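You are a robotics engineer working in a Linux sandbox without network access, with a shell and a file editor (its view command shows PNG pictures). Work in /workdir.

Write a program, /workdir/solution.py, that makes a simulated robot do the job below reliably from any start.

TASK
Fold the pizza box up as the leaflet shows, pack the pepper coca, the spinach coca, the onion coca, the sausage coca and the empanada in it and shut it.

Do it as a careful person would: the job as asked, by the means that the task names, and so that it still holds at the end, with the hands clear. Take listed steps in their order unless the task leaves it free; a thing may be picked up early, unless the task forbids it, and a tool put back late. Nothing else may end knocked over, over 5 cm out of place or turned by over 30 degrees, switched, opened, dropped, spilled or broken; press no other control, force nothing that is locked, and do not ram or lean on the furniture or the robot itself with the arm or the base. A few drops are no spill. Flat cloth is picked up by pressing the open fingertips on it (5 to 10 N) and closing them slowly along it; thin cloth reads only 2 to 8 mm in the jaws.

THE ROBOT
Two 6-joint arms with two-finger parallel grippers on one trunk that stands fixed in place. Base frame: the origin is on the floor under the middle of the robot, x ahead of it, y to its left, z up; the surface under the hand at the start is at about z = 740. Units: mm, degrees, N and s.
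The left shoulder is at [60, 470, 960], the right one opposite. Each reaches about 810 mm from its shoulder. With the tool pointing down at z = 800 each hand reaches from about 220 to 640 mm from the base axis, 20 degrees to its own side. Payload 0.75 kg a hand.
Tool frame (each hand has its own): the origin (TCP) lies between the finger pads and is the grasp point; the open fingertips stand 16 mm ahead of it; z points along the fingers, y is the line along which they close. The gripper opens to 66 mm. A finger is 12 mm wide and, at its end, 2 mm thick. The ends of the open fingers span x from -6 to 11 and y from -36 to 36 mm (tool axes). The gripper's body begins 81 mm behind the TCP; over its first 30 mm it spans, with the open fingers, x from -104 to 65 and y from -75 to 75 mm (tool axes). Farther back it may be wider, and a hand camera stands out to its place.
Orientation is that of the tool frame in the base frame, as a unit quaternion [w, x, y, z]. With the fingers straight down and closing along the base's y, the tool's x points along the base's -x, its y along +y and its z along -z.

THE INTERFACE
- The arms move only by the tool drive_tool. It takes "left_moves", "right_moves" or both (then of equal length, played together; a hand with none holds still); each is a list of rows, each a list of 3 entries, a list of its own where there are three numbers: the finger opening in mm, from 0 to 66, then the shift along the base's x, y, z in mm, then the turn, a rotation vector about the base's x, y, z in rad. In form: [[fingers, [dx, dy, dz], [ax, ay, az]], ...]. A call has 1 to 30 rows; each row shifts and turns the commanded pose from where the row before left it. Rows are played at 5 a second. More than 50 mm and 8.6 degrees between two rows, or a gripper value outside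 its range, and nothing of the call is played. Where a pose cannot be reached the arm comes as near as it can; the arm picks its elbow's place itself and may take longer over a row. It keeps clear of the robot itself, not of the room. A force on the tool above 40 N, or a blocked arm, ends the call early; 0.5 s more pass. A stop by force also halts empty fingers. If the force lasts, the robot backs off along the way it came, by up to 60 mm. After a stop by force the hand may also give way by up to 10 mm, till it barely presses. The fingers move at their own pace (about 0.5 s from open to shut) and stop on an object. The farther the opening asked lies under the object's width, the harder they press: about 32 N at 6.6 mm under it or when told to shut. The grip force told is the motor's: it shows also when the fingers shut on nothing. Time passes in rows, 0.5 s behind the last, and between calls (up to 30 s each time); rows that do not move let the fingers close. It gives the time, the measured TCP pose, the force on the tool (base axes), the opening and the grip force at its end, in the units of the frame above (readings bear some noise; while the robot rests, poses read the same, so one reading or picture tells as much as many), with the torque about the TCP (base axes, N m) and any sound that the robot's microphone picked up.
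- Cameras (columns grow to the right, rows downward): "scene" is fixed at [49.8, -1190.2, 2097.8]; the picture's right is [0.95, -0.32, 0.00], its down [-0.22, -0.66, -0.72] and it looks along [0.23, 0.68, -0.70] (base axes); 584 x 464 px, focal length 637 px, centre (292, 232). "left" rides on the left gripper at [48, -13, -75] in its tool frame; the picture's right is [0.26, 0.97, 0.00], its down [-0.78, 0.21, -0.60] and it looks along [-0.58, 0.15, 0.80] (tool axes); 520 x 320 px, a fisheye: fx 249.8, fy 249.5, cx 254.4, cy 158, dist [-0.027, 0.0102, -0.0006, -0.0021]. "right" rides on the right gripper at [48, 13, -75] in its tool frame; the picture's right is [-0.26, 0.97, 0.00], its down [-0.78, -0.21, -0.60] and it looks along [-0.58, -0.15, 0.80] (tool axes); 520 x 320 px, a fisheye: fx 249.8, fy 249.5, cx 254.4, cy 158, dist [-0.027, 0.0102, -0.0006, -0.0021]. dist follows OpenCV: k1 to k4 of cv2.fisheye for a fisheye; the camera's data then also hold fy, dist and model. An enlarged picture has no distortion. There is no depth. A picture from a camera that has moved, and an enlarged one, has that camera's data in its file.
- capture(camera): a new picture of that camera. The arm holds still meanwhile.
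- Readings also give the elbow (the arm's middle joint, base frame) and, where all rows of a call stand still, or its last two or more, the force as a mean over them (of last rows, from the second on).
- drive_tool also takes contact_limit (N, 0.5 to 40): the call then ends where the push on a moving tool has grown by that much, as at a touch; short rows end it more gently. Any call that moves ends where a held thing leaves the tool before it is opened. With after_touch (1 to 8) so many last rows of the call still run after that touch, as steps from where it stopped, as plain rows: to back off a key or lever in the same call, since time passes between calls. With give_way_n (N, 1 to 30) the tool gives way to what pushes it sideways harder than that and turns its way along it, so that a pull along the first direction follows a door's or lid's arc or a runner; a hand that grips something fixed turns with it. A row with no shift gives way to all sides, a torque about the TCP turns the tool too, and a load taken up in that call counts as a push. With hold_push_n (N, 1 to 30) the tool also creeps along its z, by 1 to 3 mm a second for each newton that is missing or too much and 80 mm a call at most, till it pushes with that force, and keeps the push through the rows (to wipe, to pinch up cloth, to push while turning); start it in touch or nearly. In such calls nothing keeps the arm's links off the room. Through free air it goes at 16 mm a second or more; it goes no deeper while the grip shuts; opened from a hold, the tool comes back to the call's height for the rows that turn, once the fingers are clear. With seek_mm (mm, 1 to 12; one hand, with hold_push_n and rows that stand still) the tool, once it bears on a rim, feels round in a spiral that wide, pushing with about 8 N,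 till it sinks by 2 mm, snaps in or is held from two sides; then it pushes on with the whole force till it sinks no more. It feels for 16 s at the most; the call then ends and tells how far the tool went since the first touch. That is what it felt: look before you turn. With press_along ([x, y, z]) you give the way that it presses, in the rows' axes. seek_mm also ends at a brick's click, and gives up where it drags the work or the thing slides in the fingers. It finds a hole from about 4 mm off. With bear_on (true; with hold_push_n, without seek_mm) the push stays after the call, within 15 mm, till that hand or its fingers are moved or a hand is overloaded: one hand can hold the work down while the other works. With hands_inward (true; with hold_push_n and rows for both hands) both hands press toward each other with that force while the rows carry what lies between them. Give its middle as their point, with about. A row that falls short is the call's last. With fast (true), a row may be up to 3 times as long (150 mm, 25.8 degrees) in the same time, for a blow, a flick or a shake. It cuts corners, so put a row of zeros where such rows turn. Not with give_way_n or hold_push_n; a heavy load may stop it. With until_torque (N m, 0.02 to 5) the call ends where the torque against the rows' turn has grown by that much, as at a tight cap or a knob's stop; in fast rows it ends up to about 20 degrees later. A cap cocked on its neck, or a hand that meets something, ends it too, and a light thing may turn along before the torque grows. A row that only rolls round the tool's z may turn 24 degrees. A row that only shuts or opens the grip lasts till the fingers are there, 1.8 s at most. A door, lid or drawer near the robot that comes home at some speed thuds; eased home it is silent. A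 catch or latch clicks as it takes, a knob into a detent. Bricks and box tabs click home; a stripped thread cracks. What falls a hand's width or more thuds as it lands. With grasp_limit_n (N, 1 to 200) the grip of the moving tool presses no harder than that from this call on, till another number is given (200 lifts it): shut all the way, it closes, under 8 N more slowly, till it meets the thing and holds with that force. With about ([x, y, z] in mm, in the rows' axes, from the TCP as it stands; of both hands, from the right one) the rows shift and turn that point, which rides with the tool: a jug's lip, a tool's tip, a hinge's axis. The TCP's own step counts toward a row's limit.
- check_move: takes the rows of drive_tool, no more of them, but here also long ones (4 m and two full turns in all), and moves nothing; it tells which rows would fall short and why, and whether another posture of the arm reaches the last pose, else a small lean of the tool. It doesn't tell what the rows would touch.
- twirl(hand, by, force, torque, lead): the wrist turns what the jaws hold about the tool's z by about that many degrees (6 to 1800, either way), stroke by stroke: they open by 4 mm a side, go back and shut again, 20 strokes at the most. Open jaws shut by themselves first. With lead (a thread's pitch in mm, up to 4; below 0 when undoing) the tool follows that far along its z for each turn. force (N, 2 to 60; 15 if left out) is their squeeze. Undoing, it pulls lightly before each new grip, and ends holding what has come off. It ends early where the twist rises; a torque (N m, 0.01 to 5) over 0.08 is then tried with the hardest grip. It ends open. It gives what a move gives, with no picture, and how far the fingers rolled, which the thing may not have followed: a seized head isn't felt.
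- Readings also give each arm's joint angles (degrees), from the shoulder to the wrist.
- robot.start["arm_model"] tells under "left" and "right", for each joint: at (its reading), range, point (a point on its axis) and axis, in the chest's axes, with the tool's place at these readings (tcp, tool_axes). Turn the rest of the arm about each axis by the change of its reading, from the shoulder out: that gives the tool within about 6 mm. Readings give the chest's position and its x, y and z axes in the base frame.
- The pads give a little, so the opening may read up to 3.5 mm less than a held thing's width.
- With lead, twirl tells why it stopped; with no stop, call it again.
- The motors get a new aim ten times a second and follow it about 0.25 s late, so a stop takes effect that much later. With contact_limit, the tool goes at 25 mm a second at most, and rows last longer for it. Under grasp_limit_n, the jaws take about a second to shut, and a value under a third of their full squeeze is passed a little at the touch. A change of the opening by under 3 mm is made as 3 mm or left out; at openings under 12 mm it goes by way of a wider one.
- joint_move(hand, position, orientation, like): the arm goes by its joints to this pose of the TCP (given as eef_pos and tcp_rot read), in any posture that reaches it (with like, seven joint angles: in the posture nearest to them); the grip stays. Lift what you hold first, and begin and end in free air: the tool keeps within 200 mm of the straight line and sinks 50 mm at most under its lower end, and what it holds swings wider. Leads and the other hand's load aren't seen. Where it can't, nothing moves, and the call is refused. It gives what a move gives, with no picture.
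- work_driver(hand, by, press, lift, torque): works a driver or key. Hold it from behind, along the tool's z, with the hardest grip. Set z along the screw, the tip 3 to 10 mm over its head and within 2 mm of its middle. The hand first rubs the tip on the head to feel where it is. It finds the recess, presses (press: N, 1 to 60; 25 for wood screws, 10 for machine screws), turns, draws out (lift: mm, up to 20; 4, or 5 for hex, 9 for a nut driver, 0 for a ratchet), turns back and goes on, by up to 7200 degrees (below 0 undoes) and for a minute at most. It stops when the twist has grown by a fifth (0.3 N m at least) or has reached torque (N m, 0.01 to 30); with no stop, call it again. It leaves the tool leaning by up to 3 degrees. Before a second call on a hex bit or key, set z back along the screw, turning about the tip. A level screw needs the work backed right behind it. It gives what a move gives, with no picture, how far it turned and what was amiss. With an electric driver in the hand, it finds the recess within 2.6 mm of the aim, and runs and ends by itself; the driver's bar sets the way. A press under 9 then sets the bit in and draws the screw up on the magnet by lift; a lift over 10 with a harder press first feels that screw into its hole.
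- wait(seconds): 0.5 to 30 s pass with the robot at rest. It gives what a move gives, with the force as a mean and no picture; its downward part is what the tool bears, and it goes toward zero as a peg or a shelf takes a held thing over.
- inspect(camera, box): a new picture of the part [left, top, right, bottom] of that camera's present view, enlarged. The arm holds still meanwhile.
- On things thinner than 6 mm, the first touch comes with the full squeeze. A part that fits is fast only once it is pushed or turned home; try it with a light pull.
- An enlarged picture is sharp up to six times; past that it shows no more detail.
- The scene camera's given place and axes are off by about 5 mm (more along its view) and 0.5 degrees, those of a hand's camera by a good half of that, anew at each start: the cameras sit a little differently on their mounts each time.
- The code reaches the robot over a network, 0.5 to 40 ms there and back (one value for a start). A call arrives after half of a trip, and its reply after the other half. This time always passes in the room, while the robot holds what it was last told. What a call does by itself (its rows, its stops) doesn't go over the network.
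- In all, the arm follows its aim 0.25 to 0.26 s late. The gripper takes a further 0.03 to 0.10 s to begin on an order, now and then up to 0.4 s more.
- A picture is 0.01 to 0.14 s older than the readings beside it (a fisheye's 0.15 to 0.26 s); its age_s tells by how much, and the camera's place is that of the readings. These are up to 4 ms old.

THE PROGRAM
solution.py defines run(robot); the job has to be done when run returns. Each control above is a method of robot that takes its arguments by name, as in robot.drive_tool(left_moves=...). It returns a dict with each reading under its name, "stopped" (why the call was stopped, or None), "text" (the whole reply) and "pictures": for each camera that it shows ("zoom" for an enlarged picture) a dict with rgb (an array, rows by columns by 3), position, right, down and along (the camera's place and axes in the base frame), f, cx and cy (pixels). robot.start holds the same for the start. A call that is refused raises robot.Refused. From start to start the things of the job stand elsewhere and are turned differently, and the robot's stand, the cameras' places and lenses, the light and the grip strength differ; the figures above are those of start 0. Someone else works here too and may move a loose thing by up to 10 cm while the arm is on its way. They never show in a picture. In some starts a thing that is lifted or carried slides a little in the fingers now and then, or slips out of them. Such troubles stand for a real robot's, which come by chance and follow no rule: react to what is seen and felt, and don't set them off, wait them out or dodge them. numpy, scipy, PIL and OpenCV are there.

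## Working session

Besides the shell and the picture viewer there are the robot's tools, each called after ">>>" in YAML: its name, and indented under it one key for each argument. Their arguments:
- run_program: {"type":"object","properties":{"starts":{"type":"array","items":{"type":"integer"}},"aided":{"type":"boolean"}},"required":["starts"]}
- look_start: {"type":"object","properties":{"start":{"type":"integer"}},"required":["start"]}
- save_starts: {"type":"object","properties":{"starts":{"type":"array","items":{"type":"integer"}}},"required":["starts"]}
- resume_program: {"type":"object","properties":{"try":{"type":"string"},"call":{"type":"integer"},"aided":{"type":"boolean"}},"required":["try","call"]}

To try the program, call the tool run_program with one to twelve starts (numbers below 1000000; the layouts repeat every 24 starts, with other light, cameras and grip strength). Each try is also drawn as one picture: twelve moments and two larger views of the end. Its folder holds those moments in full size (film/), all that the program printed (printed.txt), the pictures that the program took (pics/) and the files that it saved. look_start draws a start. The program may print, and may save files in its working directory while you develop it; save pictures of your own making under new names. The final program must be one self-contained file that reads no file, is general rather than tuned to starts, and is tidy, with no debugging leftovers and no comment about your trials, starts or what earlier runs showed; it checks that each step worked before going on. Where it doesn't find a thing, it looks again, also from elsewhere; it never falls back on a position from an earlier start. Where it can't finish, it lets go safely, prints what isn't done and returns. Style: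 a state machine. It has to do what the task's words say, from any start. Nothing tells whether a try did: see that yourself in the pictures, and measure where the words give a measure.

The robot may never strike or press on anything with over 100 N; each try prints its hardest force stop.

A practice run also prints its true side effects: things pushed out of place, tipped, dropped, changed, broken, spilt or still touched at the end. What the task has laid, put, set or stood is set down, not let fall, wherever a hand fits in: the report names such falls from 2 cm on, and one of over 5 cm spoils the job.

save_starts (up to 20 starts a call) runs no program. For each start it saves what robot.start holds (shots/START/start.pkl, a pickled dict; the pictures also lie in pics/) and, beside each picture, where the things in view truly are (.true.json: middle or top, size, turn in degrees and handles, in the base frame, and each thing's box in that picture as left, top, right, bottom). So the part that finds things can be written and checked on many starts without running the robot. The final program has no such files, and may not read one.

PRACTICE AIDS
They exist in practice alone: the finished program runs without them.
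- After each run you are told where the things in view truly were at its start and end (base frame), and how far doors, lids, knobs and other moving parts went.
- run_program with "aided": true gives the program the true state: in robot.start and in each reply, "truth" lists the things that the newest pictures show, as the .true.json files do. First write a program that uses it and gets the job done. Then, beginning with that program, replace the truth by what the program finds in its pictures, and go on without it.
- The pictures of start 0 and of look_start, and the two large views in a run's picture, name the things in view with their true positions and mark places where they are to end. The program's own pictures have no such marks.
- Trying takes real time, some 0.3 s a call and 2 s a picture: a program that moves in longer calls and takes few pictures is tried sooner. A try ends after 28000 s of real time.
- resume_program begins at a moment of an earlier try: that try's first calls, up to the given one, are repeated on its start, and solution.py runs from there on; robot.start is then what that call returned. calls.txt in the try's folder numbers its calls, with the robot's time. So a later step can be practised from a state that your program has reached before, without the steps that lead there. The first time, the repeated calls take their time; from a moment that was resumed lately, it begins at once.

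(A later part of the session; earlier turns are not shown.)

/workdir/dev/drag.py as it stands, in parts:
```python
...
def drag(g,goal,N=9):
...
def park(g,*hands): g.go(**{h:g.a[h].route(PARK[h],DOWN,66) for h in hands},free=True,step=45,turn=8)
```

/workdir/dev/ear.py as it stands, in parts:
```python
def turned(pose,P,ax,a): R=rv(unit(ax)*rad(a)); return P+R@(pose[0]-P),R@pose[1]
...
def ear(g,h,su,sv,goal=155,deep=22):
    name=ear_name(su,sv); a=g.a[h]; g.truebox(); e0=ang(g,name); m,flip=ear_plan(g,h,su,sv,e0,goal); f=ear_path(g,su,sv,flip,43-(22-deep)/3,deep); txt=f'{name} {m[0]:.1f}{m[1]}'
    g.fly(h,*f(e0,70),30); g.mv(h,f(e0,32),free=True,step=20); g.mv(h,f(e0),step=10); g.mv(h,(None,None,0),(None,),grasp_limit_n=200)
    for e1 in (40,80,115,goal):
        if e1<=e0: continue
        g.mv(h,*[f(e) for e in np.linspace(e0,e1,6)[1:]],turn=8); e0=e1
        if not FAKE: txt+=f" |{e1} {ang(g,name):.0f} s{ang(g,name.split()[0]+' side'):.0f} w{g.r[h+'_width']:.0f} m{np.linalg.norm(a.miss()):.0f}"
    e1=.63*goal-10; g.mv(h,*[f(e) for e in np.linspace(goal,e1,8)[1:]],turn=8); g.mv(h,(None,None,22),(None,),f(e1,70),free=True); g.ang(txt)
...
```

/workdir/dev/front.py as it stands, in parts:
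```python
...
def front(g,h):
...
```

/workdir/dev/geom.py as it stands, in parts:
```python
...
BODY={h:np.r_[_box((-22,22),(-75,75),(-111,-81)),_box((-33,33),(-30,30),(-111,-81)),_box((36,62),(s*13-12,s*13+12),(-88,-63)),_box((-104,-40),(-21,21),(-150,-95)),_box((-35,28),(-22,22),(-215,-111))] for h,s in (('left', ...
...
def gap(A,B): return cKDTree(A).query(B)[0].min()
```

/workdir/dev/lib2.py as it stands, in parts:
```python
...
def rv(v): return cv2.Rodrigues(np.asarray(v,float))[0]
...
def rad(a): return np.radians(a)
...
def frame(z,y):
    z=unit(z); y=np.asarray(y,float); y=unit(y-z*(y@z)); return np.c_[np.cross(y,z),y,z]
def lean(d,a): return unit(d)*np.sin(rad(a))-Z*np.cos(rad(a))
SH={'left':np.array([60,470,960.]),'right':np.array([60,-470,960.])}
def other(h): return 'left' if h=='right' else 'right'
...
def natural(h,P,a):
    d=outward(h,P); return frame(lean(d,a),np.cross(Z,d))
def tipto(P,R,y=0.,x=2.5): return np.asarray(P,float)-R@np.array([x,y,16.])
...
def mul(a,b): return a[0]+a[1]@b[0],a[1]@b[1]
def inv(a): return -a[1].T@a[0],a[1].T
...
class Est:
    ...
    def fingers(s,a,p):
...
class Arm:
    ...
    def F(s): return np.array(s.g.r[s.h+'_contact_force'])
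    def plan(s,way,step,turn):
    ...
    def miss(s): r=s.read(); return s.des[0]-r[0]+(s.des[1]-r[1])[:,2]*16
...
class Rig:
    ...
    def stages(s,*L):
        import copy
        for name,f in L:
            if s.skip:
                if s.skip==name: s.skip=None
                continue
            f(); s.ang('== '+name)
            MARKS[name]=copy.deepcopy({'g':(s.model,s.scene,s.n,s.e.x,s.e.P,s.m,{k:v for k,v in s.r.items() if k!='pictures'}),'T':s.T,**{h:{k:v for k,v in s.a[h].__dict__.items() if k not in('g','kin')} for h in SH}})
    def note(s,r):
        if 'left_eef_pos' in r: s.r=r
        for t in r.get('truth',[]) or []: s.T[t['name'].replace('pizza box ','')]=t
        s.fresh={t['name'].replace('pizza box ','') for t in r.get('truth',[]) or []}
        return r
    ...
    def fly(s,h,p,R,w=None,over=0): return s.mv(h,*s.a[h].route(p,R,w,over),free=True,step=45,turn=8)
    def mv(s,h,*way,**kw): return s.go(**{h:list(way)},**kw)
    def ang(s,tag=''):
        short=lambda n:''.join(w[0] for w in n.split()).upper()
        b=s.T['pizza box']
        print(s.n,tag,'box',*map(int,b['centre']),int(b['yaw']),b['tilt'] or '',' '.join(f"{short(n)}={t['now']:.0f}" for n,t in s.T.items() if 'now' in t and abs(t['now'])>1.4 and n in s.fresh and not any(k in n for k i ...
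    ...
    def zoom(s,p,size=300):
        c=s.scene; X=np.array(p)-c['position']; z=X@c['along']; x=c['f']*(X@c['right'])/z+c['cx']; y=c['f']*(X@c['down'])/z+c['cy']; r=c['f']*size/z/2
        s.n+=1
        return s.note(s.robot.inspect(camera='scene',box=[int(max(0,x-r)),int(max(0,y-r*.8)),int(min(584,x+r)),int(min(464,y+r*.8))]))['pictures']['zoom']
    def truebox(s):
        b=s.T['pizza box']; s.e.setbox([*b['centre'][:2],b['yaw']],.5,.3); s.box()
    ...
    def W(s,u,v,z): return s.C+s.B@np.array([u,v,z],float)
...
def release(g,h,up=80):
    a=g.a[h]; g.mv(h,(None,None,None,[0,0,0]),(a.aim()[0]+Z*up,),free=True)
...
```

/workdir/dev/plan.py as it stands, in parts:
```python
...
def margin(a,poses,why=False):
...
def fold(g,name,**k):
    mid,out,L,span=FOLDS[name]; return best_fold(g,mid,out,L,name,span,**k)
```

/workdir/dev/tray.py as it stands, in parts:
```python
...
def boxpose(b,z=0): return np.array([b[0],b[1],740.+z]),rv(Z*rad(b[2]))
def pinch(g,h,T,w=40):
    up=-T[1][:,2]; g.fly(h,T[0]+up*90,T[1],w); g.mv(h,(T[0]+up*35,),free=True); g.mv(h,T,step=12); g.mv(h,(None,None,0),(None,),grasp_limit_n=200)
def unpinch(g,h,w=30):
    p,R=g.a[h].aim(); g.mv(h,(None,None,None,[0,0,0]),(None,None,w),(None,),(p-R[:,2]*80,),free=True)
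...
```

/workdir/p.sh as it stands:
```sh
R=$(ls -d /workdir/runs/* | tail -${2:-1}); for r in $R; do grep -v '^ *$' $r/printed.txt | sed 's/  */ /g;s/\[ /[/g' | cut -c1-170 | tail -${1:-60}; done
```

View /workdir/view/c.png

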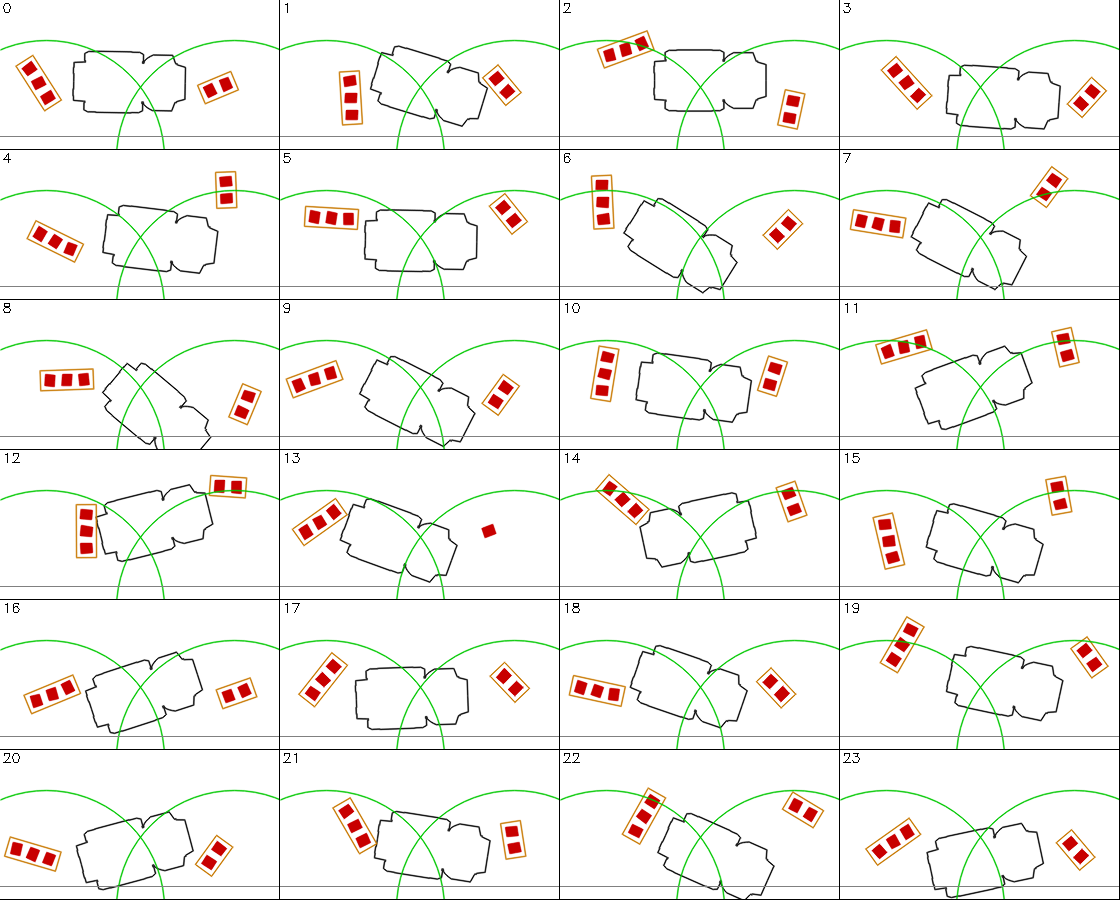

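```bash
cd /workdir; cat > dev/model.py <<'E'
def _mirror(P): return [(-u,v) for u,v in P[::-1]]
def _both(P): return P+_mirror(P)
_EAR=[(104.5,88.2),(150.9,88.2),(150.9,127),(141,146.8),(104.5,146.8)]
_WING=[(97,149),(108,152),(116,159),(124,169),(132,182),(139,196),(139,292.5),(97,308)]
PANELS={'base':(None,None,None,_both([(101.5,-91.5),(101.5,91.5)])),
 'front wall':('base',(0,-91.5),(0,-1),_both([(102,-142.7),(102,-91.5)])),
 'wall top':('front wall',(0,-142.7),(0,-1),_both([(98,-149.2),(98,-142.7)])),
 'inner wall':('wall top',(0,-149.2),(0,-1),_both([(95,-199.8),(98,-149.2)])),
 'back wall':('base',(0,91.5),(0,1),_both([(102,91.5),(102,142.7)])),
 'lid':('back wall',(0,142.7),(0,1),_both([(97,142.7),(97,315.6)])),
 'lid flap':('lid',(0,315.6),(0,1),_both([(92,315.6),(80,357.6)]))}
for _n,_s in (('right',1),('left',-1)):
    _m=lambda P:P if _s>0 else _mirror(P)
    PANELS[_n+' side']=('base',(_s*101.5,0),(_s,0),_m([(101.5,-88.2),(152.7,-88.2),(152.7,88.2),(101.5,88.2)]))
    PANELS[_n+' back ear']=(_n+' side',(_s*127,88.2),(0,1),_m(_EAR))
    PANELS[_n+' front ear']=(_n+' side',(_s*127,-88.2),(0,-1),_m([(u,-v) for u,v in _EAR[::-1]]))
    PANELS[_n+' lid wing']=('lid',(_s*97,230),(_s,0),_m(_WING))
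def panel(A,name):
    "the pose that takes the flat blank's middle plane to this panel's, in the box's frame"
    parent,at,out,_=PANELS[name]
    if parent is None: return Z*1.5,np.eye(3)
    P=np.array([*at,0.]); R=rv(np.cross([*out,0.],Z)*rad(A.get(name,0))); return mul(panel(A,parent),(P-R@P,R))
def _fill(poly,step=6):
    P=np.array(poly,np.float32); G=np.stack(np.meshgrid(*[np.arange(a,b,step) for a,b in zip(P.min(0),P.max(0))]),-1).reshape(-1,2)
    G=[p for p in G if cv2.pointPolygonTest(P,(float(p[0]),float(p[1])),False)>0]+[q for a,b in zip(P,np.roll(P,1,0)) for q in np.linspace(a,b,int(np.linalg.norm(a-b)/3)+2)]
    return np.c_[np.array(G),np.zeros(len(G))]
FILL={n:_fill(p[3]) for n,p in PANELS.items()}
def card_cloud(b,A,skip=()):
    T={n:mul(b,panel(A,n)) for n in PANELS if n not in skip}; return np.concatenate([FILL[n]@R.T+p for n,(p,R) in T.items()])
def angles(g): return {n:t['now'] for n,t in g.T.items() if 'now' in t}
def on(b,A,name,uv,d,flip,w=0,k=0,z=0):
    "the tool's pose that holds a panel by its faces, fingertips at uv, pointing along d (flat blank's axes)"
    R=frame(np.r_[d,0.] if len(d)==2 else d,Z*flip); return mul(b,mul(panel(A,name),(tipto([*uv,z],R,k*flip*w/2),R)))
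def hand_cloud(h,T,w): return np.r_[fingers(w),BODY[h]]@T[1].T+T[0]
E
cat > dev/lid.py <<'E'
def here(g): g.truebox(); return boxpose(g.e.x[24:]),angles(g)
def front_grip(g,h,u=0):
    b,A=here(g); C=[on(b,{'front wall':90},'front wall',(u,-91.5-26),(np.sin(rad(ln)),np.cos(rad(ln))),f,z=3.2) for f in(1,-1) for ln in(0,15,-15)]
    return max(C,key=lambda T:min(margin(g.a[h],[T]),2)+T[1][2,2]*-10)
def top_press(g,h):
    g.truebox(); P=g.W(0,-87,55); R=natural(h,P,8); T=tipto(P,R); g.fly(h,T+Z*60,R,0); g.mv(h,(T+Z*8,),free=True); g.mv(h,(T,),(None,None,None,-Z*10),step=4); g.ang('top 10')
    for N in (20,30): g.mv(h,(None,None,None,-Z*N),(None,)); g.ang(f'top {N} {g.a[h].F()}')
    release(g,h,80); g.ang('released')
def carry2(g,h,goal):
    T=front_grip(g,h); b=boxpose(g.e.x[24:]); T0=mul(inv(b),T); pinch(g,h,T); g.mv(h,(T[0]+Z*3,),mul(boxpose(goal,3),T0),mul(boxpose(goal),T0),step=12,turn=3); g.ang('carried'); unpinch(g,h)
def raise_lid(g,h):
    H=other(h); a=g.a[h]; T=front_grip(g,H); b,A=here(g)
    def tool(v,z,t,f): R=frame(lean(-Y,t),Y*f); return (*mul(b,(tipto([0,v,z],R,f*33),R)),66)
    def held(bw,f,fl=None): return (*on(b,{'back wall':bw,'lid flap':max(0,28-bw) if fl is None else fl},'lid flap',(0,332),(0,-1),f),0)
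    m,f=max((margin(a,[tool(364,4,50,f)]+[held(x,f) for x in(14,30,60,90)],True),f) for f in(1,-1)); k=np.sign(tool(364,4,50,f)[1][:,1]@held(14,1)[1][:,1]); print('raise',m)
    g.fly(h,*tool(366,70,50,f)); g.mv(h,tool(366,14,50,f),free=True); g.mv(h,tool(366,5,50,f),step=6)
    pinch(g,H,T); g.mv(H,turned(T,g.W(0,-93,0),g.U,14),step=8,turn=3); g.ang(f"tilted flap z {g.T['lid flap']['centre'][2]}")
    g.mv(h,tool(335,12,55,f),held(13,k)[:2],step=10); g.ang('near'); g.mv(h,(None,None,0),(None,)); g.ang(f"w{g.r[h+'_width']}")
    g.mv(H,T,(None,None,None,-Z*10),step=8,turn=3); g.ang('down')
    for part in ((20,30,40,50),(60,70,80,90)): g.mv(h,*[held(x,k) for x in part],step=25); g.ang(f'{a.miss()} {a.F()}')
    g.mv(h,*[held(x,k) for x in(80,70,60,50,42)],step=25); unpinch(g,h); g.ang('let go')
def twist(g,h,name,uv,dirs,goal,rest,also=lambda e:{},hold=0):
    b,A=here(g); a=g.a[h]; e0=A[name]; best=[]
    def at(e,d,f,back=0): return on(b,{**A,**also(e),name:e},name,np.array(uv)-back*np.array(d),d,f)
    for i,d in enumerate(dirs):
        for f in(1,-1):
            E=np.linspace(e0,goal,7); m,why=margin(a,[at(e,d,f) for e in E],True)
            c=min(gap(card_cloud(b,{**A,**also(e),name:e},(name,)),hand_cloud(h,at(e,d,f),3)) for e in E[3:]); best.append((min(m,1)+min(c,6)/3-i/10,i,f,(why,round(m,1),round(c))))
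    _,i,f,info=max(best); d=dirs[i]; txt=f'{name} {i} {info}'
    g.fly(h,*at(e0,d,f,70),36); g.mv(h,at(e0,d,f,35),free=True,step=20); g.mv(h,at(e0,d,f),step=10); g.mv(h,(None,None,0),(None,),grasp_limit_n=200)
    for e1 in (50,100,goal):
        g.mv(h,*[at(e,d,f) for e in np.linspace(e0,e1,6)[1:]],turn=8); e0=e1; txt+=f" |{e1} {ang(g,name):.0f} w{g.r[h+'_width']:.0f} m{np.linalg.norm(a.miss()):.0f}"
    if hold: g.note(g.robot.wait(seconds=hold)); g.n+=1
    g.mv(h,*[at(e,d,f) for e in np.linspace(goal,rest,8)[1:]],turn=8); g.mv(h,(None,None,26),(None,),at(rest,d,f,70),free=True); g.ang(txt)
def wing(g,h,su,goal=155):
    twist(g,h,('right' if su>0 else 'left')+' lid wing',(su*128,276),[(-su*np.sin(rad(t)),-np.cos(rad(t))) for t in(0,15,30,40)],goal,.63*goal-10)
def flap(g,h,goal=120):
    A=angles(g); twist(g,h,'lid flap',(0,335),[(np.sin(rad(t)),-np.cos(rad(t))) for t in(0,20,-20,40,-40)],goal,.63*goal-10,lambda e:{'back wall':A['back wall']-(A['back wall']-22)*np.clip((e-60)/50,0,1)})
E
cat > b.sh <<'E'
cd /workdir; cat dev/lib2.py dev/geom.py dev/model.py dev/fold.py dev/plan.py dev/drag.py dev/tray.py dev/ear.py dev/front.py dev/lid.py "$@" > solution.py
E
cat > dev/e30.py <<'E'
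def main(g,robot):
    g.mute=(' ear','side')
    g.stages(('front',0),('top',lambda:top_press(g,'left')),('moved',lambda:carry2(g,'left',(365,70,180))),('lid',lambda:raise_lid(g,'right')),
      ('wing1',lambda:wing(g,'right',1)),('wing2',lambda:wing(g,'right',-1)),('flap',lambda:flap(g,'right')),('park',lambda:(unpinch(g,'left'),park(g,*SH),g.zoom(g.W(0,100,50),450))))
    print(' '*700)
RESUME=('062_start21','front')
E
sh b.sh dev/e30.py
```

```text
(no output)
```

>>> resume_program:
  try: "062_start21"
  call: 332
  aided: true

```text
start 21: the program ran to its end; ended at 737 s after 57 calls; force stops 0; side effects: none; picture: runs/063_start21/film.png
truly, at the start (base frame, mm): pizza box middle [376.0, 18.0, 741.0], turned 171.0 degrees; pepper coca middle [400.0, 286.0, 760.0], turned -65.0 degrees; pizza box inside top [376.0, 17.0, 743.0], turned 171.0 degrees; spinach coca middle [473.0, 328.0, 760.0], turned -66.0 degrees; onion coca middle [547.0, 371.0, 760.0], turned -56.0 degrees; sausage coca middle [445.0, -457.0, 760.0], turned 99.0 degrees; empanada middle [361.0, -470.0, 760.0], turned 102.0 degrees; pizza box back wall middle [359.0, -98.0, 741.0], turned to -0.0 degrees (shut 90.0, open 0.0); pizza box lid middle [342.0, -208.0, 741.0], turned to 0.0 degrees (shut 90.0, open 0.0); pizza box right back ear middle [233.0, -78.0, 741.0], turned to 0.0 degrees (shut 90.0, open 0.0); pizza box right lid wing middle [226.0, -194.0, 741.0], turned to 0.0 degrees (shut 90.0, open 0.0); pizza box right front ear middle [268.0, 153.0, 741.0], turned to -0.0 degrees (shut 90.0, open 0.0); pizza box left back ear middle [485.0, -116.0, 741.0], turned to 0.0 degrees (shut 90.0, open 0.0); pizza box left lid wing middle [458.0,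 -229.0, 741.0], turned to 0.0 degrees (shut 90.0, open 0.0); pizza box front wall middle [394.0, 134.0, 741.0], turned to -0.0 degrees (shut 90.0, open 0.0); pizza box wall top middle [398.0, 163.0, 741.0], turned to -0.0 degrees (shut 90.0, open 0.0)
truly, at the end (base frame, mm): pizza box middle [360.0, 70.0, 741.0], turned -180.0 degrees; pepper coca middle [405.0, 265.0, 760.0], turned -64.0 degrees; pizza box inside top [360.0, 68.0, 743.0], turned -180.0 degrees; spinach coca middle [477.0, 331.0, 760.0], turned -66.0 degrees; onion coca middle [550.0, 374.0, 760.0], turned -56.0 degrees; sausage coca middle [445.0, -457.0, 760.0], turned 99.0 degrees; empanada middle [361.0, -470.0, 760.0], turned 102.0 degrees; pizza box lid flap middle [361.0, -221.0, 853.0], turned to 57.4 degrees (shut 90.0, open 0.0); serving board middle [403.0, -463.0, 745.0], turned 99.0 degrees; pizza box wall top middle [360.0, 159.0, 793.0], turned to 82.3 degrees (shut 90.0, open 0.0); serving board middle [478.0, 332.0, 745.0], turned -59.0 degrees; pizza box right lid wing middle [244.0, -150.0, 788.0], turned to 0.2 degrees (shut 90.0, open 0.0); pizza box right front ear middle [287.0, 158.0, 768.0], turned to 89.6 degrees (shut 90.0, open 0.0); pizza box lid middle [361.0, -147.0, 786.0], turned to 31.3 degrees (shut 90.0, open 0.0); pizza box front wall middle [360.0, 162.0, 767.0], turned to 89.5 degrees (shut 90.0, open 0.0); pizza box inner wall middle [360.0, 155.0, 768.0], turned to 96.9 degrees (shut 90.0, open 0.0)
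truly, parts that move: pizza box back wall turns from 90 (shut) to 0 (open) degrees: -0 at the start, -0.8 to 0.1 on the way, 0 at the end; pizza box lid turns from 90 (shut) to 0 (open) degrees: 0 at the start, -4.4 to 80.3 on the way, 31.3 at the end; pizza box right back ear turns from 90 (shut) to 0 (open) degrees: 0 at the start, 0 to 75.8 on the way, 75.5 at the end; pizza box right lid wing turns from 90 (shut) to 0 (open) degrees: 0 at the start, 0 to 0.2 on the way, 0.2 at the end; pizza box right front ear turns from 90 (shut) to 0 (open) degrees: -0 at the start, -0 to 91.8 on the way, 89.6 at the end; pizza box left back ear turns from 90 (shut) to 0 (open) degrees: 0 at the start, 0 to 85.5 on the way, 85.1 at the end; pizza box left lid wing turns from 90 (shut) to 0 (open) degrees: 0 at the start, 0 to 141 on the way, 73 at the end; pizza box front wall turns from 90 (shut) to 0 (open) degrees: -0 at the start, -0 to 90.6 on the way, 89.5 at the end
95 w2 m5 |120 114 w2 m5 box 360 70 741 -180  L=31 FW=90 WT=83 LF=57 IW=98
386 == flap box 360 70 741 -180  L=31 FW=90 WT=83 LF=57 IW=98
389 == park box 360 70 741 -180  L=31 FW=90 WT=82 LF=57 IW=97
```

```bash
cd /workdir; sh p.sh 50
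```

```text
SOUND 335 ['heard: click, click']
335 top 10 box 367 9 741 180 FW=90 WT=80 IW=99
336 top 20 [-0.1 2.4 24.4] box 367 9 741 180 FW=90 WT=80 IW=99
337 top 30 [-2.3 4.6 33.5] box 367 9 741 180 FW=90 WT=80 IW=99
338 released box 367 9 741 180 FW=90 WT=81 IW=98
338 == top box 367 9 741 180 FW=90 WT=81 IW=98
343 carried box 361 69 741 180 FW=90 WT=81 IW=99
344 == moved box 361 69 741 180 FW=90 WT=81 IW=98
raise (np.float64(-7.079359013384083), 'roll5')
352 tilted flap z 793.0 box 361 75 761 -180 13 L=-4 FW=90 WT=82 IW=98
353 near box 361 75 762 -180 13 L=-4 FW=90 WT=82 IW=98
354 w2.8 box 360 75 759 -180 11 FW=90 WT=82 LF=18 IW=98
355 down box 361 71 743 -180 1 L=8 FW=90 WT=82 LF=12 IW=98
356 [-0.9 5.4 5.2] [0.1 -0.8 -5.7] box 361 71 746 -180 3 L=36 FW=90 WT=82 LF=-2 IW=98
357 [-1.7 4.4 11.5] [-9.1 -12.8 -6.6] box 364 70 754 -178 8 L=80 FW=90 WT=82 LF=-10 IW=98
359 let go box 361 71 742 -180 FW=90 WT=82 IW=98
359 == lid box 361 71 742 -180 FW=90 WT=82 IW=98
368 right lid wing 0 ('platform', np.float64(2.2), 1) |50 0 w0 m2 |100 0 w0 m2 |155 0 w0 m3 box 361 71 742 -180 FW=90 WT=82 IW=98
368 == wing1 box 361 71 742 -180 FW=90 WT=82 IW=98
377 left lid wing 1 ('roll5', np.float64(1.9), 2) |50 46 w2 m4 |100 98 w2 m2 |155 141 w4 m9 box 360 70 741 180 LLW=73 FW=90 WT=82 LF=-2 IW=98
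377 == wing2 box 360 70 741 180 LLW=73 FW=90 WT=82 LF=-2 IW=98
386 lid flap 2 ('sing', np.float64(-0.4), 13) |50 48 w2 m3 |100 95 w2 m5 |120 114 w2 m5 box 360 70 741 -180 L=31 FW=90 WT=83 LF=57 IW=98
386 == flap box 360 70 741 -180 L=31 FW=90 WT=83 LF=57 IW=98
389 == park box 360 70 741 -180 L=31 FW=90 WT=82 LF=57 IW=97
```

```bash
cd /workdir; cat b.sh p.sh; wc -l dev/*.py | tail -60
```

```text
cd /workdir; cat dev/lib2.py dev/geom.py dev/model.py dev/fold.py dev/plan.py dev/drag.py dev/tray.py dev/ear.py dev/front.py dev/lid.py "$@" > solution.py
R=$(ls -d /workdir/runs/* | tail -${2:-1}); for r in $R; do grep -v '^ *$' $r/printed.txt | sed 's/  */ /g;s/\[ /[/g' | cut -c1-170 | tail -${1:-60}; done
    23 dev/an1.py
    18 dev/an2.py
    18 dev/an3.py
    21 dev/an4.py
    12 dev/an5.py
    14 dev/cal1.py
    20 dev/cal2.py
    14 dev/cal3.py
    35 dev/cal4.py
    46 dev/cal5.py
    27 dev/drag.py
    25 dev/e1.py
    22 dev/e10.py
    48 dev/e11.py
    37 dev/e12.py
     8 dev/e13.py
    26 dev/e14.py
    19 dev/e15.py
    13 dev/e16.py
    25 dev/e17.py
    23 dev/e18.py
    27 dev/e19.py
    23 dev/e2.py
    24 dev/e20.py
     5 dev/e21.py
    22 dev/e22.py
    32 dev/e23.py
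    29 dev/e24.py
     6 dev/e25.py
     5 dev/e26.py
    12 dev/e27.py
     8 dev/e28.py
     5 dev/e29.py
    28 dev/e3.py
     6 dev/e30.py
    27 dev/e4.py
    12 dev/e5.py
    21 dev/e6.py
    21 dev/e7.py
    10 dev/e8.py
    19 dev/e9.py
    22 dev/ear.py
    43 dev/fake.py
    88 dev/fold.py
    18 dev/fr.py
    34 dev/front.py
    26 dev/geom.py
    22 dev/lay.py
     9 dev/lg.py
   135 dev/lib0.py
   155 dev/lib1.py
   305 dev/lib2.py
    38 dev/lid.py
    34 dev/model.py
    25 dev/plan.py
     7 dev/t1.py
    30 dev/tray.py
    70 dev/vis0.py
  1897 total
```

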